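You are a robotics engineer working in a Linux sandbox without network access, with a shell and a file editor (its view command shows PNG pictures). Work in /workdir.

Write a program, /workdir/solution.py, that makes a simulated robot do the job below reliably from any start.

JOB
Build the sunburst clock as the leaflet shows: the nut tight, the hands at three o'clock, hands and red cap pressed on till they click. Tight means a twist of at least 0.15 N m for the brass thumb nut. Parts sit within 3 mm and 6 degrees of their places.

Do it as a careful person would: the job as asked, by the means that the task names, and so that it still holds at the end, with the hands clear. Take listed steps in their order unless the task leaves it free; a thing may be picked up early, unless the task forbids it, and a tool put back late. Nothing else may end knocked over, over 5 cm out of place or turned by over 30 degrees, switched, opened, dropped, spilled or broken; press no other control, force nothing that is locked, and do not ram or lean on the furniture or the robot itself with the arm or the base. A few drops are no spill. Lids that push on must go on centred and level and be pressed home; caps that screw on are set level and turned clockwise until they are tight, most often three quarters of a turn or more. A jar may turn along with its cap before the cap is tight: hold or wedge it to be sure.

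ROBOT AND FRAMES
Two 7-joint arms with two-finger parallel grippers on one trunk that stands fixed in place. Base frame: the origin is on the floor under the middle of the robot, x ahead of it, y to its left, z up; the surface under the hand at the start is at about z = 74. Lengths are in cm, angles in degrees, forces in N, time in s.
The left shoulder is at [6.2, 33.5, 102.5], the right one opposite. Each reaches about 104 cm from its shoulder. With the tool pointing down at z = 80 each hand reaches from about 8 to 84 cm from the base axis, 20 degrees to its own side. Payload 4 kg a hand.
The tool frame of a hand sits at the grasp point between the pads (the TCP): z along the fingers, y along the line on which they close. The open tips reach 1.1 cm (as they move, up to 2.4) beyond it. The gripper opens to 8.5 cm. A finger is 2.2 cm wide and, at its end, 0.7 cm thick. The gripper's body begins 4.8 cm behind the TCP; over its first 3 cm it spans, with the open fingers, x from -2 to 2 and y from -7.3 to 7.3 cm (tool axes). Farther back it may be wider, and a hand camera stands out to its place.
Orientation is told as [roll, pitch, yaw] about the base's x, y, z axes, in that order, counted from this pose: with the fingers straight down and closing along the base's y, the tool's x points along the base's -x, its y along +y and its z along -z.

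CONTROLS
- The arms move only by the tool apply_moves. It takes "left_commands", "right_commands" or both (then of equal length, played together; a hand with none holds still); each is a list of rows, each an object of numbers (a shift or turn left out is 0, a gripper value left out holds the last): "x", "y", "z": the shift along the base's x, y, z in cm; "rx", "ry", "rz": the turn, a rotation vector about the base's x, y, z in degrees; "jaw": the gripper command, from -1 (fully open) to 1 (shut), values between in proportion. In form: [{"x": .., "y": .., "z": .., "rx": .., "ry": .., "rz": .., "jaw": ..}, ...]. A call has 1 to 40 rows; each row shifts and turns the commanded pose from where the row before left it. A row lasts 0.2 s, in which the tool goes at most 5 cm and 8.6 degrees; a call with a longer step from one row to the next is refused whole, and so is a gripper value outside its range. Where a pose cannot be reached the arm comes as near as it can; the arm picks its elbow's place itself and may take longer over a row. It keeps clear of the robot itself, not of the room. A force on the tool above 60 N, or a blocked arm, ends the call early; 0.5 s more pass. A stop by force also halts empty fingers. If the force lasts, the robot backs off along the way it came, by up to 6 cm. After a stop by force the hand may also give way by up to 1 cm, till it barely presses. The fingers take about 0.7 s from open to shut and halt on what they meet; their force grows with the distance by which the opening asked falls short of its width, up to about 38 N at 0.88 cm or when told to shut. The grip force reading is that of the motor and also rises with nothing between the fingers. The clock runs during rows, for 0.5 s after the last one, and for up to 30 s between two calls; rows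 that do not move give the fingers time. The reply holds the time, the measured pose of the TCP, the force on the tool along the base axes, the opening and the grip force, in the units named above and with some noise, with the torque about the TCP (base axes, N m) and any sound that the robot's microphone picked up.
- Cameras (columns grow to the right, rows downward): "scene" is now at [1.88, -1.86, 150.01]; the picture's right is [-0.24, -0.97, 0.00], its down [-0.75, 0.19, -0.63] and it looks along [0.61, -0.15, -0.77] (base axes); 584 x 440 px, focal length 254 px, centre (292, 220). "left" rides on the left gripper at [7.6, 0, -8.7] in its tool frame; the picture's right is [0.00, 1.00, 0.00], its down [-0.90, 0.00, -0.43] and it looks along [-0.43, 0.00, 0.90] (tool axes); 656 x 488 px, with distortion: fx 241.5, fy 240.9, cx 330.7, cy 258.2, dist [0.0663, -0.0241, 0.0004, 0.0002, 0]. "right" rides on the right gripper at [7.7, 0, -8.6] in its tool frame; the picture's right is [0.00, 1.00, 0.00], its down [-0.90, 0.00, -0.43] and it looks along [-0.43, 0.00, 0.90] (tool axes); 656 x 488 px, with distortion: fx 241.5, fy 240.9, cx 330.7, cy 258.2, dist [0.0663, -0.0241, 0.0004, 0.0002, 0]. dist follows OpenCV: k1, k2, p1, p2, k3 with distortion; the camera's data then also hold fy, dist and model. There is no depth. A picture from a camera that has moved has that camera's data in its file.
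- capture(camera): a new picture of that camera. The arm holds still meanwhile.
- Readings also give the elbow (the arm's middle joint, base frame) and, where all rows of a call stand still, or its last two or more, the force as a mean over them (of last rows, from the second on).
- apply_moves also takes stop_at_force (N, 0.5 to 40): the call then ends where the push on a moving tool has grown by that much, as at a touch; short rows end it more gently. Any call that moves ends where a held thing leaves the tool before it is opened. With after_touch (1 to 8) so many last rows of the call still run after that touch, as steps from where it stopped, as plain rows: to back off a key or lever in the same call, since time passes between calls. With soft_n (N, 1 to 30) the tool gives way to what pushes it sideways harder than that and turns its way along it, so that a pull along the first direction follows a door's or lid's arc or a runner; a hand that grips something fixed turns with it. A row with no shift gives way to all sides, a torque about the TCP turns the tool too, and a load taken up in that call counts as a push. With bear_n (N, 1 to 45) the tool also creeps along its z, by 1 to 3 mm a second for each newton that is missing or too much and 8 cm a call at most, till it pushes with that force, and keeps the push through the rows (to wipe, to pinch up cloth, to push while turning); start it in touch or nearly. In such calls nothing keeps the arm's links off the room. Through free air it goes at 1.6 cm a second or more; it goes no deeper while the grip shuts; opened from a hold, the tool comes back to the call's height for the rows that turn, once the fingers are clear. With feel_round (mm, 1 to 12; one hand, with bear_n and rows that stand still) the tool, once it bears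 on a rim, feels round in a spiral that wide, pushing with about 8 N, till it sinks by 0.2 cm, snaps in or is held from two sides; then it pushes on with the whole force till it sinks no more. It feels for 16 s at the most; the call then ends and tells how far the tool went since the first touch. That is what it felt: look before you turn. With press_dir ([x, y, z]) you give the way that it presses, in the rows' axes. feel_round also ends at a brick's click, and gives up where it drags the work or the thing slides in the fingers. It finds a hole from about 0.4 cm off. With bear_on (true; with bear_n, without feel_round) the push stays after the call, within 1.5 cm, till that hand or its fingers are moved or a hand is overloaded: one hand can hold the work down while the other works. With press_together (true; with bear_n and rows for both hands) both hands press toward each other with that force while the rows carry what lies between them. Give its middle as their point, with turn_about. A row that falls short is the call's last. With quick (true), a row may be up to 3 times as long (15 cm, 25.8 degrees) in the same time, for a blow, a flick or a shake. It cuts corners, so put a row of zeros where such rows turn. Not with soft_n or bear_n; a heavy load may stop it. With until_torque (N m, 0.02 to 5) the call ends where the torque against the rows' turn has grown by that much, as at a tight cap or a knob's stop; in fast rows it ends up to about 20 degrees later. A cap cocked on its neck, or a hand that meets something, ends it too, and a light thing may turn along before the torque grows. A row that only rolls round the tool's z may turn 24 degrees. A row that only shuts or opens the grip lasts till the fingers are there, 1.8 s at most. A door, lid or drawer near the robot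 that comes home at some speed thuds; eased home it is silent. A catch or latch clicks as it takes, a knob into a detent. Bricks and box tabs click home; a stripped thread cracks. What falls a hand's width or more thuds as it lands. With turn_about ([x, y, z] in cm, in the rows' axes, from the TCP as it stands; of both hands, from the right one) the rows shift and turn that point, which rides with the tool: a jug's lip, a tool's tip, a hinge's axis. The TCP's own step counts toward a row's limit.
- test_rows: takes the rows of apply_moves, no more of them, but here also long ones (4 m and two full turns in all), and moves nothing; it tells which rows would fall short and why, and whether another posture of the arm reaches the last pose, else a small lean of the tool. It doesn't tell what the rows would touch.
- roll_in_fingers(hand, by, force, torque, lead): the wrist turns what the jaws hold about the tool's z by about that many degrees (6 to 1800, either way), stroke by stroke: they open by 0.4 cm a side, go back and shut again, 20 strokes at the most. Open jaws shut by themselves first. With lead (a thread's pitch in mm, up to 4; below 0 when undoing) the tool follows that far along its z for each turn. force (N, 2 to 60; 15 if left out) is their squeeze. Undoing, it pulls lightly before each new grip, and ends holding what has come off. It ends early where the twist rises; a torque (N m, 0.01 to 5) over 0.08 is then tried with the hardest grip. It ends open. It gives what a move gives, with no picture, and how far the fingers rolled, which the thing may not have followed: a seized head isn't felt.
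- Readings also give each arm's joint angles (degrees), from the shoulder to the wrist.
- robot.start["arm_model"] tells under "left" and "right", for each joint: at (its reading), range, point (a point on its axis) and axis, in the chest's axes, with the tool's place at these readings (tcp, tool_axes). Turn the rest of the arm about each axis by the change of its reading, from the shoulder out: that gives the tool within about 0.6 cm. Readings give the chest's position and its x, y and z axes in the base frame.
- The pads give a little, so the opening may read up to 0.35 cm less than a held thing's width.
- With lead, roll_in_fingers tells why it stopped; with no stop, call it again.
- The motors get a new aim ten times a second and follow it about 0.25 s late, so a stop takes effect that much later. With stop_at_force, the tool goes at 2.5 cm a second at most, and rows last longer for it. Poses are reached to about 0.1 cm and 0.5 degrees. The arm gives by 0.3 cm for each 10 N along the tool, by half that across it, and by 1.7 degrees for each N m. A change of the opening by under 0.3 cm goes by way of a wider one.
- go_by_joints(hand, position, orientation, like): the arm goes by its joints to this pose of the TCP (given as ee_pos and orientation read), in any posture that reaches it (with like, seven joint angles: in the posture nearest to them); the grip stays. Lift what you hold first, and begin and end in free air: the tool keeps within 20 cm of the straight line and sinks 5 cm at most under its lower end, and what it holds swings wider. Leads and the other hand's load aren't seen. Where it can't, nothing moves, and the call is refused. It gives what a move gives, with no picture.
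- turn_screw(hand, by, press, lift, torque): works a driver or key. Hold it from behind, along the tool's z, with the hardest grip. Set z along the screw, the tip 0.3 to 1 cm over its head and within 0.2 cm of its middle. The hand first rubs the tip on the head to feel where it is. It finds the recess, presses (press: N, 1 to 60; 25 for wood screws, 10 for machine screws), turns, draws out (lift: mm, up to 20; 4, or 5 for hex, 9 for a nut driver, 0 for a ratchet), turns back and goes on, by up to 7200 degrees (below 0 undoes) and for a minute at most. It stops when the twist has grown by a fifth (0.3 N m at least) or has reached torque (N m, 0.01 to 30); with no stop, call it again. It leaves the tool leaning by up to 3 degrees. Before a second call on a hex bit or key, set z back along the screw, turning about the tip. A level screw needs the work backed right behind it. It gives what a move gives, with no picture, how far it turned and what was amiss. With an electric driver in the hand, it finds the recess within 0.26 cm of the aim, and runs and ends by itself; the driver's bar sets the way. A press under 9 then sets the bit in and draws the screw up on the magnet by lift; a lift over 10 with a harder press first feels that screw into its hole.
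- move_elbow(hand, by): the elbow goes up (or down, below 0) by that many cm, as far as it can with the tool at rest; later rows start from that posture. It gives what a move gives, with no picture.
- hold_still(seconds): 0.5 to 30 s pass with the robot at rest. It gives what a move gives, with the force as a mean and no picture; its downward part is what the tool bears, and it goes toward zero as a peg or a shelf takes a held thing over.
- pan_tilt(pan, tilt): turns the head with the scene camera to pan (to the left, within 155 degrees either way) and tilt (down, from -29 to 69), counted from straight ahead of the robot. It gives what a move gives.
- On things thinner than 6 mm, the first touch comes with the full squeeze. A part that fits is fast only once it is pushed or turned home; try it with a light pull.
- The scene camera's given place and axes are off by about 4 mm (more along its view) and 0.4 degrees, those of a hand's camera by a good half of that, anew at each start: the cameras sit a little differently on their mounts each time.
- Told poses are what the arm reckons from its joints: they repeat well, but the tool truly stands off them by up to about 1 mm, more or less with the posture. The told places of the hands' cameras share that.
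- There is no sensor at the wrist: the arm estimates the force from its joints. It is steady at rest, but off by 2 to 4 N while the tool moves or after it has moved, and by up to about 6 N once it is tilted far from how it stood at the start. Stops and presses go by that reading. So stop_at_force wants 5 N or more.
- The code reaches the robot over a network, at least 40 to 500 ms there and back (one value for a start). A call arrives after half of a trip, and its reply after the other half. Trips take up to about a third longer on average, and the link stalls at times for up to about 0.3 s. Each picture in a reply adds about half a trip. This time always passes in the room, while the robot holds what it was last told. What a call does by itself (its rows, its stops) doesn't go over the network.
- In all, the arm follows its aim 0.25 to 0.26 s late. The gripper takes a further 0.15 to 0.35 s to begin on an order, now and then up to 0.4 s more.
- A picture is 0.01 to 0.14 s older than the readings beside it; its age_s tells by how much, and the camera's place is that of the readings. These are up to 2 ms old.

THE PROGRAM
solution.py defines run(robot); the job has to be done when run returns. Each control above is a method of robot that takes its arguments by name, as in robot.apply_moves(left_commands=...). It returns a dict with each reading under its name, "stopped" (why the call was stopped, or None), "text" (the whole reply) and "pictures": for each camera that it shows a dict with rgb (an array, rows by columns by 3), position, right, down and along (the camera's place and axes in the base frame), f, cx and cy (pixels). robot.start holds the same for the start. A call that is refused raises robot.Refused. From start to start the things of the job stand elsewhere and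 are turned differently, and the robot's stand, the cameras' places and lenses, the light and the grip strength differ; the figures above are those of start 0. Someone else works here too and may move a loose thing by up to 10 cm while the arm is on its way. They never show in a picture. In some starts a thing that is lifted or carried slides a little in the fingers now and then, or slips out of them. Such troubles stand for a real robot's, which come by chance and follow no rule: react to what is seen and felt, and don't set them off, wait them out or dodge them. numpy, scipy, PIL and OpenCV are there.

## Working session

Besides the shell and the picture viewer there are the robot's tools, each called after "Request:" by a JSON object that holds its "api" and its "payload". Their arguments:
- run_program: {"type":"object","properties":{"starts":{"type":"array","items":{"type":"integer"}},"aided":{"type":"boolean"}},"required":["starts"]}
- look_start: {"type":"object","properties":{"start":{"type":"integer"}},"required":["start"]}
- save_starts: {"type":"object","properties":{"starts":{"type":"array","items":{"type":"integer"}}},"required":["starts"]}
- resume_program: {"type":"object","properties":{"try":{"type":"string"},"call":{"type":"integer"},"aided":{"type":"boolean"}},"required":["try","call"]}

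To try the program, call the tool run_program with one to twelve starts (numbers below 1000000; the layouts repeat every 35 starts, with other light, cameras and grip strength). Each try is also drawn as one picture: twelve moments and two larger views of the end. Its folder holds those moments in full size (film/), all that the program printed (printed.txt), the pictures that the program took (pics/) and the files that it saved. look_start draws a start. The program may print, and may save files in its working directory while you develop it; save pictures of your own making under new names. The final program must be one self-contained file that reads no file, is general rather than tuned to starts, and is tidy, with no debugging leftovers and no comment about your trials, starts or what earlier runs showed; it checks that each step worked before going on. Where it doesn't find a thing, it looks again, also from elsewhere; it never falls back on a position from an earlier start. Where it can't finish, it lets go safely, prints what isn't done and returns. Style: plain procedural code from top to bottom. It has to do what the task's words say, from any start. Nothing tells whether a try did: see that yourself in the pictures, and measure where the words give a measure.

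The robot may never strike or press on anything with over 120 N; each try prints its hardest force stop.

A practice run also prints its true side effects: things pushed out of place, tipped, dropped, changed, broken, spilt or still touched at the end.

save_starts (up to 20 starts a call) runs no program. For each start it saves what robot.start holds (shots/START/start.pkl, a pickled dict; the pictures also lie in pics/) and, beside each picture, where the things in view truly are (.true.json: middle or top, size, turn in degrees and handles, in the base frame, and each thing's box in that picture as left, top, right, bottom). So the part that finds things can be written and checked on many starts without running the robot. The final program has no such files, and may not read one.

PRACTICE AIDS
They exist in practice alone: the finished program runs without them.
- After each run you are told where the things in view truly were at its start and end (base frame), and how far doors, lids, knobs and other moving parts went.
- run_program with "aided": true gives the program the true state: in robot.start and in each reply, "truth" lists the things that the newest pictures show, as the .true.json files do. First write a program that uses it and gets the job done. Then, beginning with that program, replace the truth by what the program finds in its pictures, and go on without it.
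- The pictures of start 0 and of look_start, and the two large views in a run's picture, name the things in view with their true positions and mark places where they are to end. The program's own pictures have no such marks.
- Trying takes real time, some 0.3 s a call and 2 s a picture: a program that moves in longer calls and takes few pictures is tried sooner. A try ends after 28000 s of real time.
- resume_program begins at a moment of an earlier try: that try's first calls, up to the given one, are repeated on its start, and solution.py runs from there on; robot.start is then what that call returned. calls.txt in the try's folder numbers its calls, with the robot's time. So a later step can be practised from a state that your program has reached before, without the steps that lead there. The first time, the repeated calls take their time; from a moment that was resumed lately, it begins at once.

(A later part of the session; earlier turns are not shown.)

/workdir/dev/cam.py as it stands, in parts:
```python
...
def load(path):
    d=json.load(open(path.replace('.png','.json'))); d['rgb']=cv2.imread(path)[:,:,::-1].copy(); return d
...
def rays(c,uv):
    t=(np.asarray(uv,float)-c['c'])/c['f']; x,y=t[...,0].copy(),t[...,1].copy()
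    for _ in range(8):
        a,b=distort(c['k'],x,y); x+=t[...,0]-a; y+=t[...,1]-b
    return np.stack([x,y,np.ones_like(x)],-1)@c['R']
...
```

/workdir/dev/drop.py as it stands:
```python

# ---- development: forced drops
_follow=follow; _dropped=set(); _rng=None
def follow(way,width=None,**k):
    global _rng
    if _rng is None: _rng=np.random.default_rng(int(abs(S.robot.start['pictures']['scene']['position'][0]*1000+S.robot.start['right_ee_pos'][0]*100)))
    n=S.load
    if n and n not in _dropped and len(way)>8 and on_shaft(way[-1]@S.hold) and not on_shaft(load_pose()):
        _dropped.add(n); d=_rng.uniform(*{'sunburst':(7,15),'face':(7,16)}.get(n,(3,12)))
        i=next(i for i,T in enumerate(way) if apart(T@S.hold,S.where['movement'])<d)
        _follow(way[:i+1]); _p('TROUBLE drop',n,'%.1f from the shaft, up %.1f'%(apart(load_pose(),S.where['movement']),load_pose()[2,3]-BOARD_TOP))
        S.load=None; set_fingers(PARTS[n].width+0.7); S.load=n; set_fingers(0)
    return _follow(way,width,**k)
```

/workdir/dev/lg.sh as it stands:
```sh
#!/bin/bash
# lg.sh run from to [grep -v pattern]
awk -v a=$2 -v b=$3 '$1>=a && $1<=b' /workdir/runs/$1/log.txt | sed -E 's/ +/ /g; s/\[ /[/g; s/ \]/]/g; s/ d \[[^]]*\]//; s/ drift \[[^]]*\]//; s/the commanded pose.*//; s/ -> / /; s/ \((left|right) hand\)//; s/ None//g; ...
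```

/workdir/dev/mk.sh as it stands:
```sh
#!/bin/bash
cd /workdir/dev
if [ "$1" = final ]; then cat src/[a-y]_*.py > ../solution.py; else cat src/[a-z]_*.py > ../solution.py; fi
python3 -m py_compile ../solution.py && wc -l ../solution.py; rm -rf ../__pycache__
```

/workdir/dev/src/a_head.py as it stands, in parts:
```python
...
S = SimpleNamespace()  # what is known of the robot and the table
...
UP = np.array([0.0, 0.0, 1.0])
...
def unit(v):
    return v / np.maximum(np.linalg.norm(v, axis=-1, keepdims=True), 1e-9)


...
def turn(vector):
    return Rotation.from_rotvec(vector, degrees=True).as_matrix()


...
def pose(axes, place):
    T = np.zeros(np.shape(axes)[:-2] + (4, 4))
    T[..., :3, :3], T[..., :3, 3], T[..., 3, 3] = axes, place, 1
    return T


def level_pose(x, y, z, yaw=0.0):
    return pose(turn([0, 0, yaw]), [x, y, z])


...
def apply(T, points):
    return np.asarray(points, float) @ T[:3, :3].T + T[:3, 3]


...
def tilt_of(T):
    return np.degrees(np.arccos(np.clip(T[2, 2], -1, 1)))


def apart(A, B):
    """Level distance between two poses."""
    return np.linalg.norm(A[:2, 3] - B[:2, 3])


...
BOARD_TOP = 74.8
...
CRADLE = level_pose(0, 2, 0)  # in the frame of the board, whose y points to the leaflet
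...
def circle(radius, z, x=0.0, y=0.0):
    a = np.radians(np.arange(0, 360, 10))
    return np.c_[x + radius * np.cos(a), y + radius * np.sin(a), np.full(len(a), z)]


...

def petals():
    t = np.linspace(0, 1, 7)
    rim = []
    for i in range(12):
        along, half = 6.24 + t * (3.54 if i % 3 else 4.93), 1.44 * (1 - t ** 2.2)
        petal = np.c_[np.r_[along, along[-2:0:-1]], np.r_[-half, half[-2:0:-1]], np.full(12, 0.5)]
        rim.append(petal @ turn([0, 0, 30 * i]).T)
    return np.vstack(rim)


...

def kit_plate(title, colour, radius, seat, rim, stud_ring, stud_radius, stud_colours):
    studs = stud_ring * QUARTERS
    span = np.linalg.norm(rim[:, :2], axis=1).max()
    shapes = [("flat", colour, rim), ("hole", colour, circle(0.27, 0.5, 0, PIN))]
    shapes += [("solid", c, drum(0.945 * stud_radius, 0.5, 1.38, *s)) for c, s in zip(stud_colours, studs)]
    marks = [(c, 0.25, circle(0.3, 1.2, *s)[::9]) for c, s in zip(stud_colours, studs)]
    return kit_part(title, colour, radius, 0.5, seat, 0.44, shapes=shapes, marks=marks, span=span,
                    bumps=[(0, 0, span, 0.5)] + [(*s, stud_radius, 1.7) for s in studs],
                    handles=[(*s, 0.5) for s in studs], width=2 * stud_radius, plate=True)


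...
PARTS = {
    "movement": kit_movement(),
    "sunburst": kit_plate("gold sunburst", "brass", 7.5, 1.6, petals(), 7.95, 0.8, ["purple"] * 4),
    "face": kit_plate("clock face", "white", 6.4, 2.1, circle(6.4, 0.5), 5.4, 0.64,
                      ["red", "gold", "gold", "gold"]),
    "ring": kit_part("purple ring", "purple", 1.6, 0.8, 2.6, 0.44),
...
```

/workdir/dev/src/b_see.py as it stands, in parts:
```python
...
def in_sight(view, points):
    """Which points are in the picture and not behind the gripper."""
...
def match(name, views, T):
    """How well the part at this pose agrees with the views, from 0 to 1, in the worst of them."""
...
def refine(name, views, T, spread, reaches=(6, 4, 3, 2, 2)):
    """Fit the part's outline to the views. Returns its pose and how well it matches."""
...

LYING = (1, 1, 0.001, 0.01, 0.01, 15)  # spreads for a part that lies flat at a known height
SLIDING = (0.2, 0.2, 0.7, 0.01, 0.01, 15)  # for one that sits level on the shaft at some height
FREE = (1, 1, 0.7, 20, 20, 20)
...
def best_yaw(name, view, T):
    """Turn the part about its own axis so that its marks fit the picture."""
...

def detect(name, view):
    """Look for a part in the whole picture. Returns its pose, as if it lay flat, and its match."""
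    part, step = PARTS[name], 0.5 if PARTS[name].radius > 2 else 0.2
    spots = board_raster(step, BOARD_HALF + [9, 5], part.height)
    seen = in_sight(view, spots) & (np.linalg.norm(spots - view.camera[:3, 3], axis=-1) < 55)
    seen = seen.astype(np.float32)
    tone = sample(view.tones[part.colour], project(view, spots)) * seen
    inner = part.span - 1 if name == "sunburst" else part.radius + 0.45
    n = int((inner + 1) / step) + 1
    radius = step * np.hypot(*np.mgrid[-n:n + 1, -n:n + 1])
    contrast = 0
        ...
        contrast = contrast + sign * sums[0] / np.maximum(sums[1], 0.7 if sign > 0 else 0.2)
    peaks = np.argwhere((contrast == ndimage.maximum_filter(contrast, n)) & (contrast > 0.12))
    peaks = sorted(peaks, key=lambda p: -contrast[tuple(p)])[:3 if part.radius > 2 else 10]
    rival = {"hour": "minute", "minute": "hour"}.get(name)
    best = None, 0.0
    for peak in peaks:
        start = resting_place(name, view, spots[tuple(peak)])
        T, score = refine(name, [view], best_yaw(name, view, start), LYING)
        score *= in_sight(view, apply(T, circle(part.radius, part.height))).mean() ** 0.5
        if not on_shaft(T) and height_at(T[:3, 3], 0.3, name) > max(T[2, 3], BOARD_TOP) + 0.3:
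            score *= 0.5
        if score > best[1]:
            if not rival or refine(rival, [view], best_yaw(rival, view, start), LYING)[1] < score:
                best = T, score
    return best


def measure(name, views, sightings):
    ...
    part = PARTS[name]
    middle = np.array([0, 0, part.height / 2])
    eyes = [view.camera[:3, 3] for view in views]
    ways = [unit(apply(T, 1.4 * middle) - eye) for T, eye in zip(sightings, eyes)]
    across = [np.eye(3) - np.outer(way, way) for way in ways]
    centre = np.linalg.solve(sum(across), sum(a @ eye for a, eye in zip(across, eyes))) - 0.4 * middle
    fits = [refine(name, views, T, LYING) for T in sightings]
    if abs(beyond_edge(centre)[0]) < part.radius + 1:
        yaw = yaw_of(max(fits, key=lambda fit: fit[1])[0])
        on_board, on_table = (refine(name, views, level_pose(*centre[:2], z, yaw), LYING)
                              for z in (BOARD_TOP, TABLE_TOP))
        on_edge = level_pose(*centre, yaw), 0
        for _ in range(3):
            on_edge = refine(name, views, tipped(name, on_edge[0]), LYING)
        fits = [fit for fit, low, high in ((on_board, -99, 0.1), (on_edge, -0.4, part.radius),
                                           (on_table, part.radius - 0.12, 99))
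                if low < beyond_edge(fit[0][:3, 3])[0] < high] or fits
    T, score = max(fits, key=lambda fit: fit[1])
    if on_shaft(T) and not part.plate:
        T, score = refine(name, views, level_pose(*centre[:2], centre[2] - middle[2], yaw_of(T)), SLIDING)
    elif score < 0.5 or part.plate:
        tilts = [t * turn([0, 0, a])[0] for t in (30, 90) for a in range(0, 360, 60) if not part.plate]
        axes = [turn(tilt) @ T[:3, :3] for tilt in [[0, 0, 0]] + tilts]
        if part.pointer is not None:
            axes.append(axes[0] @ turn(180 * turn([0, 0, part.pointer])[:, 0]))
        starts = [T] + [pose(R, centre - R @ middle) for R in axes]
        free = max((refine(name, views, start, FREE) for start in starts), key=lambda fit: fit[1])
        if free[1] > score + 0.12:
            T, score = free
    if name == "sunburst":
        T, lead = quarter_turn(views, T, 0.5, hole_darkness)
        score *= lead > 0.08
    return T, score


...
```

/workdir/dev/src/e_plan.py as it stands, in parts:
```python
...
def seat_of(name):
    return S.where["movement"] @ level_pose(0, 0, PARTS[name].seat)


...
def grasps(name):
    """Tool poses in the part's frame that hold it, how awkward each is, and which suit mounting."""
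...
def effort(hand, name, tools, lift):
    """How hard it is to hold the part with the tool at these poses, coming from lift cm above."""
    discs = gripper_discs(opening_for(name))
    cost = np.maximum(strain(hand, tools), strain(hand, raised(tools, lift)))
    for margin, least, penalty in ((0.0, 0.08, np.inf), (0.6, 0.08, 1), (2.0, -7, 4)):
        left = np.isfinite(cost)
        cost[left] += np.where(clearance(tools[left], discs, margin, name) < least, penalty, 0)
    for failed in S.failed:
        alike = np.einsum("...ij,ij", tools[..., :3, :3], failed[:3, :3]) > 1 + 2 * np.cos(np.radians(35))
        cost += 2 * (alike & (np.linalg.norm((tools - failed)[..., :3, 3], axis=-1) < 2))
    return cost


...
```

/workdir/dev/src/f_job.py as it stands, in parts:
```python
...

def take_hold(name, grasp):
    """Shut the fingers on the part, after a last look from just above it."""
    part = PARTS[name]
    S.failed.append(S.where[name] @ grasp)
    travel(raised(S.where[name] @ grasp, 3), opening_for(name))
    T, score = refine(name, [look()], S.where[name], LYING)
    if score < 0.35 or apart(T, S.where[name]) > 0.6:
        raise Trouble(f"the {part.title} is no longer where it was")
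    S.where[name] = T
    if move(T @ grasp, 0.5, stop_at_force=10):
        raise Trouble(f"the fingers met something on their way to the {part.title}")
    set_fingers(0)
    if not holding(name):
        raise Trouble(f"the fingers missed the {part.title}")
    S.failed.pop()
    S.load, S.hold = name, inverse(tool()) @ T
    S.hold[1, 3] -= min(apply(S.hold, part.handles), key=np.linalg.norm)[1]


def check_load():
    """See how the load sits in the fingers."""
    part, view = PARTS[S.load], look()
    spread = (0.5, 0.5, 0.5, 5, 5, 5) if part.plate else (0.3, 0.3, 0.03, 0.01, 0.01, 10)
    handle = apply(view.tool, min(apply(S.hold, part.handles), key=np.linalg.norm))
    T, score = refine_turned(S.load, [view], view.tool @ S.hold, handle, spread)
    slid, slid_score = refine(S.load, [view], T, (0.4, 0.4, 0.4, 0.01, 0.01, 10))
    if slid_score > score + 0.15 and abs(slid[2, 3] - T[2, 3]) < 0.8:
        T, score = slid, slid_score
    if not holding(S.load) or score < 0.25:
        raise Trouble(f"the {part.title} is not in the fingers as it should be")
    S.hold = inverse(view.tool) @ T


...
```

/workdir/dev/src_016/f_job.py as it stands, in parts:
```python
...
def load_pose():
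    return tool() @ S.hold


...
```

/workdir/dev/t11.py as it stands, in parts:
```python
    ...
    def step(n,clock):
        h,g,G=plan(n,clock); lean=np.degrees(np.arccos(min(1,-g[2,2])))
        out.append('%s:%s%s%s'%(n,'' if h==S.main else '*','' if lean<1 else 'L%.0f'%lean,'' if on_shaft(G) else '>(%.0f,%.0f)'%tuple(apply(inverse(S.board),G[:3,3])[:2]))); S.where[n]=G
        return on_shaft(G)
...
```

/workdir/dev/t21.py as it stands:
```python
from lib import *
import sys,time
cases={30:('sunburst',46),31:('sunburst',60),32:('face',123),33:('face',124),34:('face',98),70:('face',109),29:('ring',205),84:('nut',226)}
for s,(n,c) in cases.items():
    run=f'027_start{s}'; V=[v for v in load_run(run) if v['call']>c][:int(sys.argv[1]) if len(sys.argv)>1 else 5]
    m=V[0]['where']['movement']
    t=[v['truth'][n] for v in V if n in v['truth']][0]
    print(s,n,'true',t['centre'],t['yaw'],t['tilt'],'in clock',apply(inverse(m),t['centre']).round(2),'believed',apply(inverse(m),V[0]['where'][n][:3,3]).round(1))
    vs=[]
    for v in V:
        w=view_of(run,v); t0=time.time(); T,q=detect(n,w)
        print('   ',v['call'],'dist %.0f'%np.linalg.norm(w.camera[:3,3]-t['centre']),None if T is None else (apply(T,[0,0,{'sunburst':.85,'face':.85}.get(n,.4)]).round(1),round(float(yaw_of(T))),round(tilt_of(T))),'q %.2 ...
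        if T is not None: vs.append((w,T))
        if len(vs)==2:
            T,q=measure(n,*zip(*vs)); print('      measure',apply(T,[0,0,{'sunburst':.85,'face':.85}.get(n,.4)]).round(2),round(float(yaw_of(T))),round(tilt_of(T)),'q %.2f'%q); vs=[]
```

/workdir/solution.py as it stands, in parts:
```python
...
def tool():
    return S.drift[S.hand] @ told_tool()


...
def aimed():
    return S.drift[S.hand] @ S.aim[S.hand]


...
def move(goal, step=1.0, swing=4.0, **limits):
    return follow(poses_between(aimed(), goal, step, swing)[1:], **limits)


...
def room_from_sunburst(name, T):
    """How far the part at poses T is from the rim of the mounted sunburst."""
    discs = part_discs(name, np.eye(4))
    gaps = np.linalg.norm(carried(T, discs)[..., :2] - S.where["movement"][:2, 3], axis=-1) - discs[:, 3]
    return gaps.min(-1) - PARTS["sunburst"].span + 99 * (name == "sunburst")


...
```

```bash
cd /workdir/dev && cp -r src src_028 && python3 - <<'E'
def sub(f,a,b):
    p='src/'+f; s=open(p).read(); assert s.count(a)==1,(f,a,s.count(a)); open(p,'w').write(s.replace(a,b))
# rays as bumps
sub('a_head.py','''def petals():
    t = np.linspace(0, 1, 7)
    rim = []
    for i in range(12):
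        along, half = 6.24 + t * (3.54 if i % 3 else 4.93), 1.44 * (1 - t ** 2.2)
        petal = np.c_[np.r_[along, along[-2:0:-1]], np.r_[-half, half[-2:0:-1]], np.full(12, 0.5)]
        rim.append(petal @ turn([0, 0, 30 * i]).T)
    return np.vstack(rim)
''','''def rays():
    """The sunburst's outline, and bumps that cover its twelve rays."""
    t = np.linspace(0, 1, 7)
    rim, bumps = [], []
    for i in range(12):
        R = turn([0, 0, 30 * i])
        along, half = 6.24 + t * (3.54 if i % 3 else 4.93), 1.44 * (1 - t ** 2.2)
        rim.append(np.c_[np.r_[along, along[-2:0:-1]], np.r_[-half, half[-2:0:-1]], np.full(12, 0.5)] @ R.T)
        bumps += [(*along[k] * R[:2, 0], max(half[k], 0.1), 0.5) for k in (3, 5, 6)]
    return np.vstack(rim), bumps
''')
sub('a_head.py','def kit_plate(title, colour, radius, seat, rim, stud_ring','def kit_plate(title, colour, radius, seat, rim, bumps, stud_ring')
sub('a_head.py','bumps=[(0, 0, span, 0.5)] + [(*s, stud_radius, 1.7) for s in studs],','bumps=bumps + [(0, 0, radius, 0.5)] + [(*s, stud_radius, 1.7) for s in studs],')
sub('a_head.py','1.6, petals(), 7.95','1.6, *rays(), 7.95')
sub('a_head.py','circle(6.4, 0.5), 5.4, 0.64,','circle(6.4, 0.5), [], 5.4, 0.64,')
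# leaning plates
sub('b_see.py','''def detect(name, view):
    """Look for a part in the whole picture. Returns its pose, as if it lay flat, and its match."""
''','''def away_from_clock(T):
    return unit((T - S.where["movement"])[:3, 3] * [1, 1, 0])


def leaning(name, view, T, tilt):
    """The plate seen in line with T, propped up on the clock with its far rim on the board."""
    eye, z = view.camera[:3, 3], BOARD_TOP + PARTS[name].span * np.sin(np.radians(tilt))
    place = eye + (T[:3, 3] - eye) * (z - eye[2]) / (T[2, 3] - eye[2])
    return pose(turn(tilt * np.cross(UP, away_from_clock(T))) @ T[:3, :3], place)


def detect(name, view):
    """Look for a part in the whole picture. Returns its rough pose and its match."""
''')
sub('b_see.py','''        score *= in_sight(view, apply(T, circle(part.radius''','''        if part.plate and score < 0.55 and apart(T, S.where["movement"]) < 20:
            starts = [best_yaw(name, view, leaning(name, view, start, tilt)) for tilt in (10, 20, 30)]
            fits = [refine(name, [view], propped, FREE, (12, 9, 6, 4, 3, 2, 2)) for propped in starts]
            T, score = max([(T, score)] + [fit for fit in fits if fit[1] > max(score + 0.15, 0.4)], key=match_of)
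        score *= in_sight(view, apply(T, circle(part.radius''')
s=open('src/b_see.py').read().replace('key=lambda fit: fit[1]','key=match_of'); open('src/b_see.py','w').write(s)
sub('b_see.py','''LYING = (1, 1,''','''def match_of(fit):
    return fit[1]


LYING = (1, 1,''')
sub('b_see.py','starts = [T] + [pose(R, centre - R @ middle) for R in axes]','starts = [T, *sightings] + [pose(R, centre - R @ middle) for R in axes]')
sub('b_see.py','if free[1] > score + 0.12:','if free[1] > score + (0.12 if tilt_of(T) < 3 else 0):')
sub('e_plan.py','((0.0, 0.08, np.inf), (0.6, 0.08, 1), (2.0, -7, 4))','((-0.45, 0.08, np.inf), (-0.2, 0.08, 4), (0, 0.08, 6), (0.6, 0.08, 1),\n                                   (2, -7, 4))')
E
python3 t21.py 4 | grep -v "ring\|nut" | head -42; cat > t23.py <<'E'
from lib import *
import sys,time
rng=np.random.default_rng(0)
S.board=level_pose(60.5,40,74.8,-90); S.main=S.hand='left'; S.failed=[]
for slack in (1.6,1.0):
  def opening_for(name): return PARTS[name].width+slack
  for n in ('ring','nut','hour','cap'):
    row=[]
    for r in (8.5,9.5,10.5,11.5,12.5,13.5):
        ok=[]
        for k in range(12):
            m=S.board@CRADLE; a=rng.uniform(0,6.283); S.where={'movement':m}; S.done=['sunburst','face']
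            for d in S.done: S.where[d]=seat_of(d)
            S.where[n]=level_pose(m[0,3]+r*np.cos(a),m[1,3]+r*np.sin(a),74.8,rng.uniform(0,360))
            holds,awk,suits=grasps(n); c=(awk+effort('left',n,S.where[n]@holds,3)).min(); ok.append(c)
        ok=np.array(ok); row.append('%4.1f: %2d/%2d'%(r,(ok<6).sum(),np.isfinite(ok).sum()))
    print(slack,n,' | '.join(row))
E
python3 t23.py
```

```text
30 sunburst true [65.1, 48.0, 79.3] -49.0 23 in clock [-7.95  2.44  4.5 ] believed [-7.6  3.   8.6]
    51 dist 27 (array([65.3, 48. , 79.2]), -52, 23) q 0.78 1.1s
    54 dist 18 (array([65.3, 48. , 79.2]), -52, 23) q 0.80 0.5s
      measure [65.29 47.98 79.19] -52 23 q 0.78
    57 dist 18 (array([65.3, 48. , 79.2]), -52, 23) q 0.74 0.5s
    60 dist 18 (array([65.3, 48. , 79.2]), -52, 23) q 0.78 0.6s
      measure [65.28 48.   79.21] -52 23 q 0.72
31 sunburst true [72.6, 56.8, 77.3] -20.0 10 in clock [-6.76  5.12  2.5 ] believed [-6.7  5.   8.3]
    65 dist 29 (array([72.6, 56.8, 77.3]), -20, 10) q 0.80 0.4s
    68 dist 21 (array([72.6, 56.8, 77.3]), -20, 10) q 0.77 0.8s
      measure [72.59 56.8  77.31] -20 10 q 0.76
    71 dist 20 (array([72.6, 56.8, 77.3]), -20, 10) q 0.76 0.4s
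    74 dist 20 (array([72.6, 56.8, 77.3]), -20, 10) q 0.76 0.4s
      measure [72.59 56.82 77.29] -20 10 q 0.75
32 face true [67.5, 38.4, 77.8] -135.0 21 in clock [11.54  0.08  3.  ] believed [10.1  0.8  7.7]
    128 dist 25 (array([67.4, 38.4, 77.9]), -133, 20) q 0.84 0.5s
    131 dist 25 (array([67.5, 38.4, 78. ]), -133, 20) q 0.77 0.5s
      measure [67.45 38.43 77.95] -133 20 q 0.78
    134 dist 30 (array([67.4, 38.5, 78. ]), -133, 20) q 0.79 0.5s
    137 dist 31 (array([67.4, 38.3, 78. ]), -133, 20) q 0.80 0.5s
      measure [67.43 38.44 77.91] -133 20 q 0.77
33 face true [66.8, 27.3, 77.3] 177.0 16 in clock [12.7  4.2  2.5] believed [12.5  4.4  4.7]
    129 dist 23 (array([66.8, 27.2, 77.4]), 176, 16) q 0.91 0.7s
    132 dist 23 (array([66.8, 27.2, 77.4]), 176, 16) q 0.91 0.5s
      measure [66.85 27.22 77.44] 176 16 q 0.91
    135 dist 18 (array([66.8, 27.2, 77.4]), 176, 16) q 0.91 0.5s
    138 dist 18 (array([66.9, 27.2, 77.4]), 176, 16) q 0.86 0.3s
      measure [66.84 27.22 77.4 ] 176 16 q 0.86
34 face true [65.4, -26.8, 77.5] -130.0 17 in clock [12.71  2.58  2.7 ] believed [12.   2.8  4.9]
    103 dist 23 (array([ 65.6, -26.8,  77.6]), -128, 17) q 0.77 0.4s
    106 dist 18 (array([ 65.6, -26.9,  77.6]), -127, 17) q 0.85 0.3s
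      measure [ 65.56 -26.85  77.57] -127 17 q 0.76
    109 dist 18 (array([ 65.6, -26.8,  77.6]), -128, 17) q 0.76 0.4s
    112 dist 18 (array([ 65.6, -26.9,  77.6]), -128, 17) q 0.83 0.7s
      measure [ 65.56 -26.84  77.56] -128 17 q 0.77
70 face true [67.4, -28.2, 77.3] -179.0 15 in clock [12.27  5.42  2.5 ] believed [11.6  5.1  4.9]
    114 dist 23 (array([ 67.2, -27.9,  77.4]), 180, 15) q 0.86 0.5s
    117 dist 18 (array([ 67.2, -27.9,  77.4]), 180, 15) q 0.88 0.5s
      measure [ 67.18 -27.92  77.41] 180 15 q 0.86
    120 dist 18 (array([ 67.2, -27.9,  77.4]), 180, 15) q 0.80 0.8s
    123 dist 18 (array([ 67.2, -27.9,  77.4]), 180, 15) q 0.89 0.6s
      measure [ 67.18 -27.92  77.36] 180 15 q 0.80
1.6 ring  8.5:  0/ 1 |  9.5:  3/ 9 | 10.5:  6/11 | 11.5: 11/12 | 12.5: 12/12 | 13.5: 12/12
1.6 nut  8.5:  0/ 0 |  9.5:  2/ 5 | 10.5:  8/11 | 11.5: 11/12 | 12.5: 12/12 | 13.5: 12/12
1.6 hour  8.5:  0/ 2 |  9.5:  3/ 6 | 10.5:  6/ 8 | 11.5: 10/12 | 12.5: 12/12 | 13.5: 12/12
1.6 cap  8.5:  0/ 2 |  9.5:  2/ 3 | 10.5:  4/10 | 11.5: 12/12 | 12.5: 12/12 | 13.5: 12/12
1.0 ring  8.5:  0/ 4 |  9.5:  5/ 8 | 10.5:  7/11 | 11.5: 11/12 | 12.5: 12/12 | 13.5: 12/12
1.0 nut  8.5:  0/ 0 |  9.5:  4/ 8 | 10.5:  6/11 | 11.5: 10/12 | 12.5: 12/12 | 13.5: 12/12
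1.0 hour  8.5:  0/ 1 |  9.5:  3/ 5 | 10.5:  7/ 9 | 11.5: 11/12 | 12.5: 12/12 | 13.5: 12/12
1.0 cap  8.5:  0/ 1 |  9.5:  2/ 5 | 10.5:  3/ 8 | 11.5:  9/12 | 12.5: 12/12 | 13.5: 12/12
```

```bash
cd /workdir/dev && cat > sub.py <<'E'
def sub(f,a,b):
    p='/workdir/dev/src/'+f; s=open(p).read(); assert s.count(a)==1,(f,a,s.count(a)); open(p,'w').write(s.replace(a,b))
E
python3 - <<'E'
from sub import sub
sub('f_job.py','''    if move(T @ grasp, 0.5, stop_at_force=10):
''','''    if move(T @ grasp, 0.5, stop_at_force=10) and (tool() - T @ grasp)[2, 3] > 0.3:
''')
sub('f_job.py','''def check_load():''','''def draw_clear():
    """Draw a load that lies under the sunburst's rays out from there."""
    room = room_from_sunburst(S.load, load_pose())
    if "sunburst" in S.done and room < 0.3 and load_pose()[2, 3] < BOARD_TOP + 0.8:
        way_out = (0.5 - room) * away_from_clock(load_pose())
        move(level_pose(*way_out[:2], 0.15) @ aimed(), 0.3, stop_at_force=10)


def check_load():''')
sub('f_job.py','''    take_hold(name, grasp)
    check_load()''','''    take_hold(name, grasp)
    draw_clear()
    check_load()''')
E
python3 t11.py 2>&1 | tail -8 | cut -c1-200; ./mk.sh; cat drop.py >> ../solution.py; cat >> ../solution.py <<'E'
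_persist=persist
def persist(step,*a):
    import collections; seen=collections.Counter()
    def g(*a):
        try: return step(*a)
        except Trouble as e:
            seen[str(e)]+=1
            if seen[str(e)]>=4: raise SystemError('giving up '+str(e))
            raise
    return _persist(g,*a)
E
tail -12 ../solution.py > giveup.py; head -3 giveup.py
```

```text
27 r sunburst:L40 1.9s
28 l aside face:>(22,6) aside ring:>(12,-8) sunburst:L5 2.5s
29 r aside face:>(20,4) aside hour:>(12,-8) sunburst:L20 2.3s
30 l ring:*L5>(32,2) 2.8s
31 l aside face:>(20,4) 2.2s
32 l aside face:>(22,2) ring:L15>(26,6) 3.0s
33 l aside face:>(22,2) 2.3s
34 r sunburst:L15 1.7s
1363 ../solution.py
        S.load=None; set_fingers(PARTS[n].width+0.7); S.load=n; set_fingers(0)
    return _follow(way,width,**k)
_persist=persist
```

Request:
{"api": "run_program", "payload": {"starts": [29,30,31,32,33,34,70,84], "aided": true}}

```text
start 29: the program ran to its end; ended at 1201 s after 624 calls; force stops 0; side effects: none; picture: runs/031_start29/film.png
truly, at the start (base frame, cm): gold sunburst middle [85.5, 0.1, 75.7], turned -144.0 degrees; marble clock face middle [65.5, -28.3, 75.7], turned 133.0 degrees; purple spacer ring middle [36.5, -42.5, 74.4], turned -172.0 degrees; brass thumb nut middle [48.6, -37.4, 75.2], turned -90.0 degrees; short hour hand middle [59.0, -13.6, 75.2], turned -125.0 degrees; long minute hand middle [47.8, -27.8, 75.2], turned -91.0 degrees; red shaft cap middle [39.0, -25.2, 75.4], turned 149.0 degrees
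truly, at the end (base frame, cm): gold sunburst middle [72.5, -16.0, 77.3], turned -135.0 degrees; marble clock face middle [72.5, -15.9, 77.8], turned -135.0 degrees; purple spacer ring middle [58.3, -29.9, 76.4], turned 55.0 degrees; brass thumb nut middle [48.6, -37.4, 75.2], turned -90.0 degrees; short hour hand middle [56.1, -18.5, 75.2], turned -125.0 degrees; long minute hand middle [47.8, -27.8, 75.2], turned -91.0 degrees; red shaft cap middle [39.0, -25.2, 75.4], turned 149.0 degrees; clock movement middle [72.5, -15.9, 78.3], turned -135.0 degrees; blue project board middle [71.1, -14.5, 75.0], turned -135.0 degrees; clock leaflet middle [87.9, -42.7, 87.3], turned -133.0 degrees
nt call last):
  File "solution.py", line 1359, in run
    try: _run(_Proxy(robot))
         ~~~~^^^^^^^^^^^^^^^
  File "solution.py", line 1267, in run
    persist(bring, name, True)
    ~~~~~~~^^^^^^^^^^^^^^^^^^^
  File "solution.py", line 1386, in persist
    return _persist(g,*a)
  File "solution.py", line 1242, in persist
    if step(*arguments):
       ~~~~^^^^^^^^^^^^
  File "solution.py", line 1384, in g
    if seen[str(e)]>=4: raise SystemError('giving up '+str(e))
                        ^^^^^^^^^^^^^^^^^^^^^^^^^^^^^^^^^^^^^^
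SystemError: giving up the purple ring is not to be found

done ['sunburst', 'face'] t 1201 cpu 116 calls 624
294 584 TROUBLE the purple ring is not to be found
404 792 TROUBLE the purple ring is not to be found
514 999 TROUBLE the purple ring is not to be found
624 1201 TROUBLE the purple ring is not to be found

start 30: the program ran to its end; ended at 2202 s after 408 calls; force stops 0; side effects: none; picture: runs/031_start30/film.png
truly, at the start (base frame, cm): gold sunburst middle [66.0, 56.4, 75.7], turned 4.0 degrees; marble clock face middle [70.5, 14.5, 75.7], turned 79.0 degrees; purple spacer ring middle [73.6, -2.5, 75.0], turned -46.0 degrees; brass thumb nut middle [55.6, -0.8, 75.2], turned -125.0 degrees; short hour hand middle [50.8, 23.3, 75.2], turned 5.0 degrees; long minute hand middle [54.4, 14.5, 75.2], turned -149.0 degrees; red shaft cap middle [50.9, 2.5, 75.4], turned 19.0 degrees; clock movement middle [62.5, 40.0, 78.3], turned -90.0 degrees; blue project board middle [60.5, 40.0, 75.0], turned -90.0 degrees
truly, at the end (base frame, cm): gold sunburst middle [62.4, 40.0, 77.3], turned -92.0 degrees; marble clock face middle [62.4, 40.0, 77.8], turned -92.0 degrees; purple spacer ring middle [62.4, 40.0, 77.8], turned -171.0 degrees; brass thumb nut middle [62.4, 40.1, 78.7], turned -154.0 degrees; short hour hand middle [50.8, 23.3, 75.2], turned 5.0 degrees; long minute hand middle [54.4, 14.5, 75.2], turned -149.0 degrees; red shaft cap middle [50.9, 2.5, 75.4], turned 19.0 degrees; clock movement middle [62.4, 40.0, 78.3], turned -90.0 degrees; blue project board middle [60.5, 40.0, 75.0], turned -90.0 degrees; clock leaflet middle [91.4, 50.4, 87.3], turned -87.0 degrees
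cent call last):
  File "solution.py", line 1359, in run
    try: _run(_Proxy(robot))
         ~~~~^^^^^^^^^^^^^^^
  File "solution.py", line 1267, in run
    persist(bring, name, True)
    ~~~~~~~^^^^^^^^^^^^^^^^^^^
  File "solution.py", line 1386, in persist
    return _persist(g,*a)
  File "solution.py", line 1242, in persist
    if step(*arguments):
       ~~~~^^^^^^^^^^^^
  File "solution.py", line 1384, in g
    if seen[str(e)]>=4: raise SystemError('giving up '+str(e))
                        ^^^^^^^^^^^^^^^^^^^^^^^^^^^^^^^^^^^^^^
SystemError: giving up the thumb nut does not get tight

done ['sunburst', 'face', 'ring'] t 2202 cpu 74 calls 408
288 999 TROUBLE the thumb nut does not get tight
328 1402 TROUBLE the thumb nut does not get tight
368 1804 TROUBLE the thumb nut does not get tight
408 2202 TROUBLE the thumb nut does not get tight

start 31: the program ran to its end; ended at 1355 s after 601 calls; force stops 0; side effects: none; picture: runs/031_start31/film.png
truly, at the start (base frame, cm): gold sunburst middle [66.9, 70.1, 75.7], turned 57.0 degrees; marble clock face middle [71.5, 36.2, 75.7], turned 13.0 degrees; purple spacer ring middle [75.7, 21.2, 75.2], turned 127.0 degrees; brass thumb nut middle [64.0, 22.9, 75.2], turned -141.0 degrees; short hour hand middle [50.2, 37.3, 75.2], turned -111.0 degrees; long minute hand middle [51.0, 26.6, 75.2], turned 149.0 degrees; red shaft cap middle [53.6, 9.9, 75.4], turned -145.0 degrees; blue project board middle [65.5, 50.0, 75.0], turned -90.0 degrees; clock movement middle [67.5, 50.0, 78.3], turned -90.0 degrees
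truly, at the end (base frame, cm): gold sunburst middle [67.5, 50.1, 77.3], turned -90.0 degrees; marble clock face middle [67.5, 50.1, 77.8], turned -90.0 degrees; brass thumb nut middle [64.0, 22.9, 75.2], turned -141.0 degrees; long minute hand middle [51.0, 26.6, 75.2], turned 149.0 degrees; blue project board middle [65.5, 50.0, 75.0], turned -90.0 degrees; clock leaflet middle [96.1, 52.1, 87.3], turned -85.0 degrees
nt call last):
  File "solution.py", line 1359, in run
    try: _run(_Proxy(robot))
         ~~~~^^^^^^^^^^^^^^^
  File "solution.py", line 1267, in run
    persist(bring, name, True)
    ~~~~~~~^^^^^^^^^^^^^^^^^^^
  File "solution.py", line 1386, in persist
    return _persist(g,*a)
  File "solution.py", line 1242, in persist
    if step(*arguments):
       ~~~~^^^^^^^^^^^^
  File "solution.py", line 1384, in g
    if seen[str(e)]>=4: raise SystemError('giving up '+str(e))
                        ^^^^^^^^^^^^^^^^^^^^^^^^^^^^^^^^^^^^^^
SystemError: giving up the purple ring is not to be found

done ['sunburst', 'face'] t 1355 cpu 120 calls 601
271 625 TROUBLE the purple ring is not to be found
381 871 TROUBLE the purple ring is not to be found
491 1114 TROUBLE the purple ring is not to be found
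601 1355 TROUBLE the purple ring is not to be found

start 32: the program ran to its end; ended at 876 s after 434 calls; force stops 0; side effects: none; picture: runs/031_start32/film.png
truly, at the start (base frame, cm): gold sunburst middle [62.3, 71.6, 75.7], turned 137.0 degrees; marble clock face middle [72.4, 38.2, 75.7], turned -167.0 degrees; purple spacer ring middle [81.6, 24.8, 75.2], turned 85.0 degrees; brass thumb nut middle [63.1, 15.8, 75.2], turned 44.0 degrees; short hour hand middle [49.8, 38.2, 75.2], turned -55.0 degrees; long minute hand middle [57.1, 28.1, 75.2], turned -179.0 degrees; red shaft cap middle [52.6, 16.8, 75.4], turned -65.0 degrees; blue project board middle [65.5, 50.0, 75.0], turned -90.0 degrees; clock movement middle [67.5, 50.0, 78.3], turned -90.0 degrees
truly, at the end (base frame, cm): gold sunburst middle [67.5, 50.0, 77.3], turned -91.0 degrees; marble clock face middle [67.6, 50.0, 77.8], turned -91.0 degrees; purple spacer ring middle [67.6, 50.0, 77.8], turned 25.0 degrees; brass thumb nut middle [64.6, 43.8, 78.1], turned 147.0 degrees; short hour hand middle [49.8, 38.2, 75.2], turned -55.0 degrees; long minute hand middle [57.1, 28.1, 75.2], turned -179.0 degrees; clock movement middle [67.5, 50.0, 78.3], turned -90.0 degrees; blue project board middle [65.5, 50.0, 75.0], turned -90.0 degrees; clock leaflet middle [97.0, 55.4, 87.3], turned -89.0 degrees
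cent call last):
  File "solution.py", line 1359, in run
    try: _run(_Proxy(robot))
         ~~~~^^^^^^^^^^^^^^^
  File "solution.py", line 1267, in run
    persist(bring, name, True)
    ~~~~~~~^^^^^^^^^^^^^^^^^^^
  File "solution.py", line 1386, in persist
    return _persist(g,*a)
  File "solution.py", line 1242, in persist
    if step(*arguments):
       ~~~~^^^^^^^^^^^^
  File "solution.py", line 1384, in g
    if seen[str(e)]>=4: raise SystemError('giving up '+str(e))
                        ^^^^^^^^^^^^^^^^^^^^^^^^^^^^^^^^^^^^^^
SystemError: giving up the thumb nut is not to be found

done ['sunburst', 'face', 'ring'] t 876 cpu 94 calls 434
248 533 TROUBLE the thumb nut cannot be grasped where it lies
262 560 TROUBLE the thumb nut cannot be grasped where it lies
276 588 TROUBLE the thumb nut cannot be grasped where it lies
302 638 TROUBLE the thumb nut is not to be found
346 717 TROUBLE the thumb nut is not to be found

start 33: the program ran to its end; ended at 1988 s after 839 calls; force stops 0; side effects: none; picture: runs/031_start33/film.png
truly, at the start (base frame, cm): gold sunburst middle [60.4, 69.1, 75.7], turned 18.0 degrees; marble clock face middle [68.8, 26.5, 75.7], turned 108.0 degrees; purple spacer ring middle [64.7, -4.5, 74.4], turned -105.0 degrees; brass thumb nut middle [71.4, 8.2, 75.2], turned 173.0 degrees; short hour hand middle [54.2, 26.2, 75.2], turned -27.0 degrees; long minute hand middle [46.3, 10.9, 75.2], turned 45.0 degrees; red shaft cap middle [56.6, 3.6, 75.4], turned 138.0 degrees; clock movement middle [62.5, 40.0, 78.3], turned -90.0 degrees; blue project board middle [60.5, 40.0, 75.0], turned -90.0 degrees
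truly, at the end (base frame, cm): gold sunburst middle [62.5, 40.1, 77.3], turned -91.0 degrees; marble clock face middle [62.5, 40.1, 77.8], turned -91.0 degrees; purple spacer ring middle [62.5, 40.1, 77.8], turned -180.0 degrees; blue project board middle [60.5, 40.0, 75.0], turned -90.0 degrees
recent call last):
  File "solution.py", line 1359, in run
    try: _run(_Proxy(robot))
         ~~~~^^^^^^^^^^^^^^^
  File "solution.py", line 1267, in run
    persist(bring, name, True)
    ~~~~~~~^^^^^^^^^^^^^^^^^^^
  File "solution.py", line 1386, in persist
    return _persist(g,*a)
  File "solution.py", line 1242, in persist
    if step(*arguments):
       ~~~~^^^^^^^^^^^^
  File "solution.py", line 1384, in g
    if seen[str(e)]>=4: raise SystemError('giving up '+str(e))
                        ^^^^^^^^^^^^^^^^^^^^^^^^^^^^^^^^^^^^^^
SystemError: giving up the red cap is not to be found

done ['sunburst', 'face', 'ring', 'nut', 'hour', 'minute'] t 1988 cpu 118 calls 839
420 1100 TROUBLE the red cap did not click
509 1289 TROUBLE the red cap is not to be found
619 1523 TROUBLE the red cap is not to be found
729 1756 TROUBLE the red cap is not to be found
839 1988 TROUBLE the red cap is not to be found

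start 34: the program ran to its end; ended at 1192 s after 517 calls; force stops 0; side effects: none; picture: runs/031_start34/film.png
truly, at the start (base frame, cm): gold sunburst middle [82.0, 2.6, 75.7], turned -58.0 degrees; marble clock face middle [60.8, -34.7, 75.7], turned -120.0 degrees; purple spacer ring middle [58.8, -49.9, 75.2], turned 86.0 degrees; brass thumb nut middle [44.2, -35.7, 75.2], turned -155.0 degrees; short hour hand middle [53.5, -21.5, 75.2], turned -135.0 degrees; long minute hand middle [49.4, -19.2, 75.2], turned -28.0 degrees; red shaft cap middle [48.3, -26.0, 75.4], turned 53.0 degrees; blue project board middle [71.1, -14.5, 75.0], turned -135.0 degrees; clock movement middle [72.5, -15.9, 78.3], turned -135.0 degrees
truly, at the end (base frame, cm): gold sunburst middle [72.5, -16.0, 77.3], turned -136.0 degrees; marble clock face middle [72.5, -15.9, 77.8], turned -136.0 degrees; purple spacer ring middle [72.5, -15.9, 77.8], turned 85.0 degrees; brass thumb nut middle [72.5, -15.9, 78.7], turned -156.0 degrees; short hour hand middle [71.5, -16.9, 79.8], turned -138.0 degrees; long minute hand middle [74.1, -17.5, 80.7], turned -136.0 degrees; red shaft cap middle [64.6, -19.9, 75.6], turned -13.0 degrees; clock movement middle [72.5, -15.9, 78.3], turned -135.0 degrees; blue project board middle [71.1, -14.5, 75.0], turned -135.0 degrees; clock leaflet middle [95.2, -35.8, 87.3], turned -124.0 degrees
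ast):
  File "solution.py", line 1359, in run
    try: _run(_Proxy(robot))
         ~~~~^^^^^^^^^^^^^^^
  File "solution.py", line 1267, in run
    persist(bring, name, True)
    ~~~~~~~^^^^^^^^^^^^^^^^^^^
  File "solution.py", line 1386, in persist
    return _persist(g,*a)
  File "solution.py", line 1242, in persist
    if step(*arguments):
       ~~~~^^^^^^^^^^^^
  File "solution.py", line 1384, in g
    if seen[str(e)]>=4: raise SystemError('giving up '+str(e))
                        ^^^^^^^^^^^^^^^^^^^^^^^^^^^^^^^^^^^^^^
SystemError: giving up the red cap cannot be grasped where it lies

done ['sunburst', 'face', 'ring', 'nut', 'hour', 'minute'] t 1192 cpu 88 calls 517
285 760 TROUBLE the hour hand did not click
374 929 TROUBLE the minute hand did not click
430 1034 TROUBLE the red cap cannot be grasped where it lies
450 1072 TROUBLE the red cap cannot be grasped where it lies
488 1139 TROUBLE the red cap cannot be grasped where it lies

start 70: the program ran to its end; ended at 1154 s after 481 calls; force stops 0; side effects: none; picture: runs/031_start70/film.png
truly, at the start (base frame, cm): gold sunburst middle [95.5, 4.7, 75.7], turned -52.0 degrees; marble clock face middle [62.2, -37.1, 75.7], turned 148.0 degrees; purple spacer ring middle [45.7, -18.7, 75.2], turned -41.0 degrees; brass thumb nut middle [44.1, -36.9, 75.2], turned 71.0 degrees; short hour hand middle [54.6, -16.7, 75.2], turned -58.0 degrees; long minute hand middle [47.6, -27.0, 75.2], turned -135.0 degrees; red shaft cap middle [39.1, -23.3, 75.4], turned -47.0 degrees
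truly, at the end (base frame, cm): gold sunburst middle [72.5, -16.0, 77.3], turned -137.0 degrees; marble clock face middle [72.5, -16.0, 77.8], turned -137.0 degrees; purple spacer ring middle [72.5, -16.0, 77.8], turned -87.0 degrees; brass thumb nut middle [72.5, -16.0, 78.7], turned 52.0 degrees; short hour hand middle [71.5, -17.0, 79.7], turned -136.0 degrees; long minute hand middle [47.6, -27.1, 75.2], turned -135.0 degrees; clock movement middle [72.5, -16.0, 78.3], turned -135.0 degrees; blue project board middle [71.1, -14.5, 75.0], turned -135.0 degrees; clock leaflet middle [87.8, -41.2, 87.3], turned -138.0 degrees
st recent call last):
  File "solution.py", line 1359, in run
    try: _run(_Proxy(robot))
         ~~~~^^^^^^^^^^^^^^^
  File "solution.py", line 1267, in run
    persist(bring, name, True)
    ~~~~~~~^^^^^^^^^^^^^^^^^^^
  File "solution.py", line 1386, in persist
    return _persist(g,*a)
  File "solution.py", line 1242, in persist
    if step(*arguments):
       ~~~~^^^^^^^^^^^^
  File "solution.py", line 1384, in g
    if seen[str(e)]>=4: raise SystemError('giving up '+str(e))
                        ^^^^^^^^^^^^^^^^^^^^^^^^^^^^^^^^^^^^^^
SystemError: giving up the hour hand did not click

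done ['sunburst', 'face', 'ring', 'nut'] t 1154 cpu 91 calls 481
300 804 TROUBLE the hour hand did not click
345 891 TROUBLE the hour hand did not click
389 978 TROUBLE the hour hand is not to be found
434 1063 TROUBLE the hour hand did not click
481 1154 TROUBLE the hour hand did not click

start 84: the program ran to its end; ended at 635 s after 282 calls; force stops 0; side effects: none; picture: runs/031_start84/film.png
truly, at the start (base frame, cm): gold sunburst middle [63.2, 62.5, 75.7], turned -156.0 degrees; marble clock face middle [67.3, 21.3, 75.7], turned 46.0 degrees; purple spacer ring middle [49.9, -0.1, 75.2], turned -150.0 degrees; brass thumb nut middle [62.6, 6.5, 75.2], turned -40.0 degrees; short hour hand middle [46.6, 30.2, 75.2], turned 104.0 degrees; long minute hand middle [47.6, 17.4, 75.2], turned -29.0 degrees; red shaft cap middle [50.8, 9.0, 75.4], turned -95.0 degrees; clock movement middle [62.5, 40.0, 78.3], turned -90.0 degrees; blue project board middle [60.5, 40.0, 75.0], turned -90.0 degrees
truly, at the end (base frame, cm): gold sunburst middle [62.5, 40.0, 77.3], turned -90.0 degrees; marble clock face middle [62.5, 40.1, 77.8], turned -90.0 degrees; purple spacer ring middle [62.5, 40.1, 77.8], turned -120.0 degrees; brass thumb nut middle [62.6, 32.9, 78.3], turned -30.0 degrees; short hour hand middle [46.6, 30.2, 75.2], turned 104.0 degrees; long minute hand middle [47.6, 17.4, 75.2], turned -29.0 degrees; clock movement middle [62.5, 40.0, 78.3], turned -90.0 degrees; blue project board middle [60.5, 40.0, 75.0], turned -90.0 degrees; clock leaflet middle [93.2, 45.8, 87.3], turned -98.0 degrees
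t):
  File "solution.py", line 1359, in run
    try: _run(_Proxy(robot))
         ~~~~^^^^^^^^^^^^^^^
  File "solution.py", line 1267, in run
    persist(bring, name, True)
    ~~~~~~~^^^^^^^^^^^^^^^^^^^
  File "solution.py", line 1386, in persist
    return _persist(g,*a)
  File "solution.py", line 1242, in persist
    if step(*arguments):
       ~~~~^^^^^^^^^^^^
  File "solution.py", line 1384, in g
    if seen[str(e)]>=4: raise SystemError('giving up '+str(e))
                        ^^^^^^^^^^^^^^^^^^^^^^^^^^^^^^^^^^^^^^
SystemError: giving up the thumb nut cannot be grasped where it lies

done ['sunburst', 'face', 'ring'] t 635 cpu 69 calls 282
187 440 TROUBLE the purple ring does not go down the shaft
240 548 TROUBLE the thumb nut cannot be grasped where it lies
254 577 TROUBLE the thumb nut cannot be grasped where it lies
268 606 TROUBLE the thumb nut cannot be grasped where it lies
282 635 TROUBLE the thumb nut cannot be grasped where it lies
```

```bash
cd /workdir; dev/lg.sh 031_start30 215 290 | cut -c1-170
```

```text
215 514 ~ apply row 23: force [62.55, 40.05, 79.92] F [1.2, -1.2, 2.9] M [0.16, 0.34, 0.11] w 3.07
215 520 lower gap 1.27 z 77.47
223 535 is_seated True [62.63 40.06 77.86] y-89.9 t0.0 | true [62.4, 40.0, 77.8] -104.0 180 err [0.23 0.06 0.06] q 0.84
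223 535 bring nut True
229 549 measure [55.76 -0.76 75.25] y-90.0 t0.0 | true [55.6, -0.8, 75.2] -125.0 0 err [0.16 0.04 0.05] q 0.66
229 549 plan left lean 0 roll 250 seat
234 562 take_hold w 2.38 q 0.85
235 562 check_load [55.63 -0.79 75.26] y-89.9 t0.0 | true [55.6, -0.8, 75.3] -125.0 0 err [0.03 0.01 -0.04] q 0.89 h [-0.02 0.02 2.57]
236 569 TROUBLE drop nut 7.1 from the shaft, up 6.1
238 572 TROUBLE the thumb nut slipped out of the fingers
238 572 recover
240 576 bring nut True
252 602 measure [58.46 30.39 75.25] y-90.0 t0.0 | true [58.3, 30.4, 75.2] 55.0 180 err [0.16 -0.01 0.05] q 0.62
252 602 plan left lean 0 roll 117 seat
257 614 take_hold w 2.41 q 0.66
259 616 check_load [57.53 28.23 75.34] y-90.0 t0.0 | true [57.4, 28.2, 75.4] 55.0 180 err [0.13 0.03 -0.06] q 0.81 h [-0.03 0.01 2.6]
261 621 check_load [62.56 40.02 82.76] y-90.0 t0.0 | true [62.4, 40.0, 82.8] 55.0 180 err [0.16 0.02 -0.04] q 0.58 h [-0.02 0.02 2.6]
263 623 ~ apply row 19: force [62.59, 40.1, 80.86] F [-0.5, -0.3, 3.4] M [-0.1, -0.09, -0.03] w 2.41
263 628 lower gap 0.46 z 78.21
263 628 tighten
266 632 ~ roll_ 720.0 [62.55, 39.97, 80.92] F [-2.8, -1.1, 1.6] M [0.05, -0.32, -0.04] w 3.56
268 687 ~ roll_ 720.0 [62.55, 40.16, 81.01] F [-0.2, -2.6, 3.3] M [0.28, -0.09, -0.07] w 3.56
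270 742 ~ roll_ 720.0 [62.52, 40.1, 80.99] F [1.4, -2.5, 3.6] M [0.3, 0.18, 0.12] w 3.53
272 797 ~ roll_ 720.0 [62.44, 40.02, 81.0] F [-2.0, -1.9, 2.1] M [0.3, -0.4, 0.12] w 3.53
274 853 ~ roll_ 720.0 [62.56, 39.96, 80.99] F [-1.9, -0.7, 1.8] M [0.04, -0.1, -0.03] w 3.53
276 908 ~ roll_ 720.0 [62.52, 40.14, 80.87] F [-2.1, -0.6, 1.0] M [0.16, -0.26, -0.15] w 3.53
288 999 TROUBLE the thumb nut does not get tight
288 999 recover
290 1003 bring nut True
```

```bash
cd /workdir && python3 - <<'E'
import pickle,glob,re,numpy as np
for d in sorted(glob.glob('runs/031_*'))+['runs/027_start70','runs/027_start29']:
    L=open(d+'/log.txt').read().split('\n'); V=pickle.load(open(d+'/views.pkl','rb'))
    for l in L:
        m=re.search(r'TROUBLE drop (\w+) ([\d.]+) from the shaft, up ([\d.]+)',l)
        if m and m[1] not in('sunburst','face'):
            c=int(l.split()[0]); n=m[1]; a=[w for w in V if w['call']>c and n in w['truth']]
            if not a: print(d[5:],c,n,m[2],m[3],'never seen'); continue
            t=a[0]['truth'][n]; mv=a[0]['where']['movement'][:2,3]
            print(d[5:],c,n,'drop r',m[2],'up',m[3],'-> r %.1f z %.1f tilt %s'%(np.linalg.norm(t['centre'][:2]-mv),t['centre'][2]-74.8,t['tilt']),'seen at',a[0]['call'])
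E
```

```text
031_start29 203 ring drop r 7.2 up 6.1 -> r 19.9 z 1.6 tilt 90 seen at 210
031_start30 194 ring drop r 10.2 up 5.0 -> r 12.2 z 0.4 tilt 180 seen at 201
031_start30 236 nut drop r 7.1 up 6.1 -> r 10.6 z 0.4 tilt 180 seen at 243
031_start31 180 ring drop r 5.7 up 7.7 -> r 5.8 z 3.7 tilt 26 seen at 187
031_start32 191 ring drop r 4.2 up 7.9 -> r 4.2 z 3.0 tilt 0 seen at 198
031_start32 232 nut drop r 5.8 up 6.2 -> r 6.9 z 3.3 tilt 90 seen at 239
031_start33 189 ring drop r 2.9 up 8.2 -> r 2.9 z 3.0 tilt 0 seen at 196
031_start33 287 hour drop r 10.0 up 3.9 -> r 10.5 z 0.4 tilt 0 seen at 294
031_start33 395 cap drop r 8.5 up 5.7 -> r 19.4 z 0.8 tilt 90 seen at 402
031_start34 196 nut drop r 4.3 up 7.9 -> r 3.9 z 3.1 tilt 0 seen at 203
031_start34 259 hour drop r 5.4 up 7.3 -> r 6.4 z 3.0 tilt 0 seen at 266
031_start34 331 minute drop r 7.9 up 6.2 -> r 6.3 z 3.1 tilt 11 seen at 338
031_start34 420 cap drop r 8.2 up 5.3 -> r 8.8 z 0.8 tilt 90 seen at 427
031_start70 166 ring drop r 2.9 up 8.3 -> r 2.9 z 3.0 tilt 0 seen at 173
031_start70 209 nut drop r 2.9 up 8.1 -> r 3.2 z 3.1 tilt 0 seen at 216
031_start70 272 hour drop r 8.1 up 4.3 -> r 11.5 z 0.4 tilt 0 seen at 279
031_start84 163 ring drop r 4.4 up 7.9 -> r 4.3 z 3.6 tilt 24 seen at 170
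031_start84 224 nut drop r 7.3 up 5.8 -> r 7.0 z 3.5 tilt 38 seen at 231
027_start70 464 ring drop r 2.8 up 8.4 -> r 2.9 z 3.0 tilt 0 seen at 471
027_start70 505 nut drop r 4.3 up 7.8 -> r 4.1 z 3.6 tilt 30 seen at 512
027_start70 570 hour drop r 7.7 up 4.4 -> r 10.6 z 0.4 tilt 180 seen at 577
027_start29 203 ring drop r 7.2 up 6.2 -> r 12.4 z 0.4 tilt 180 seen at 210
```

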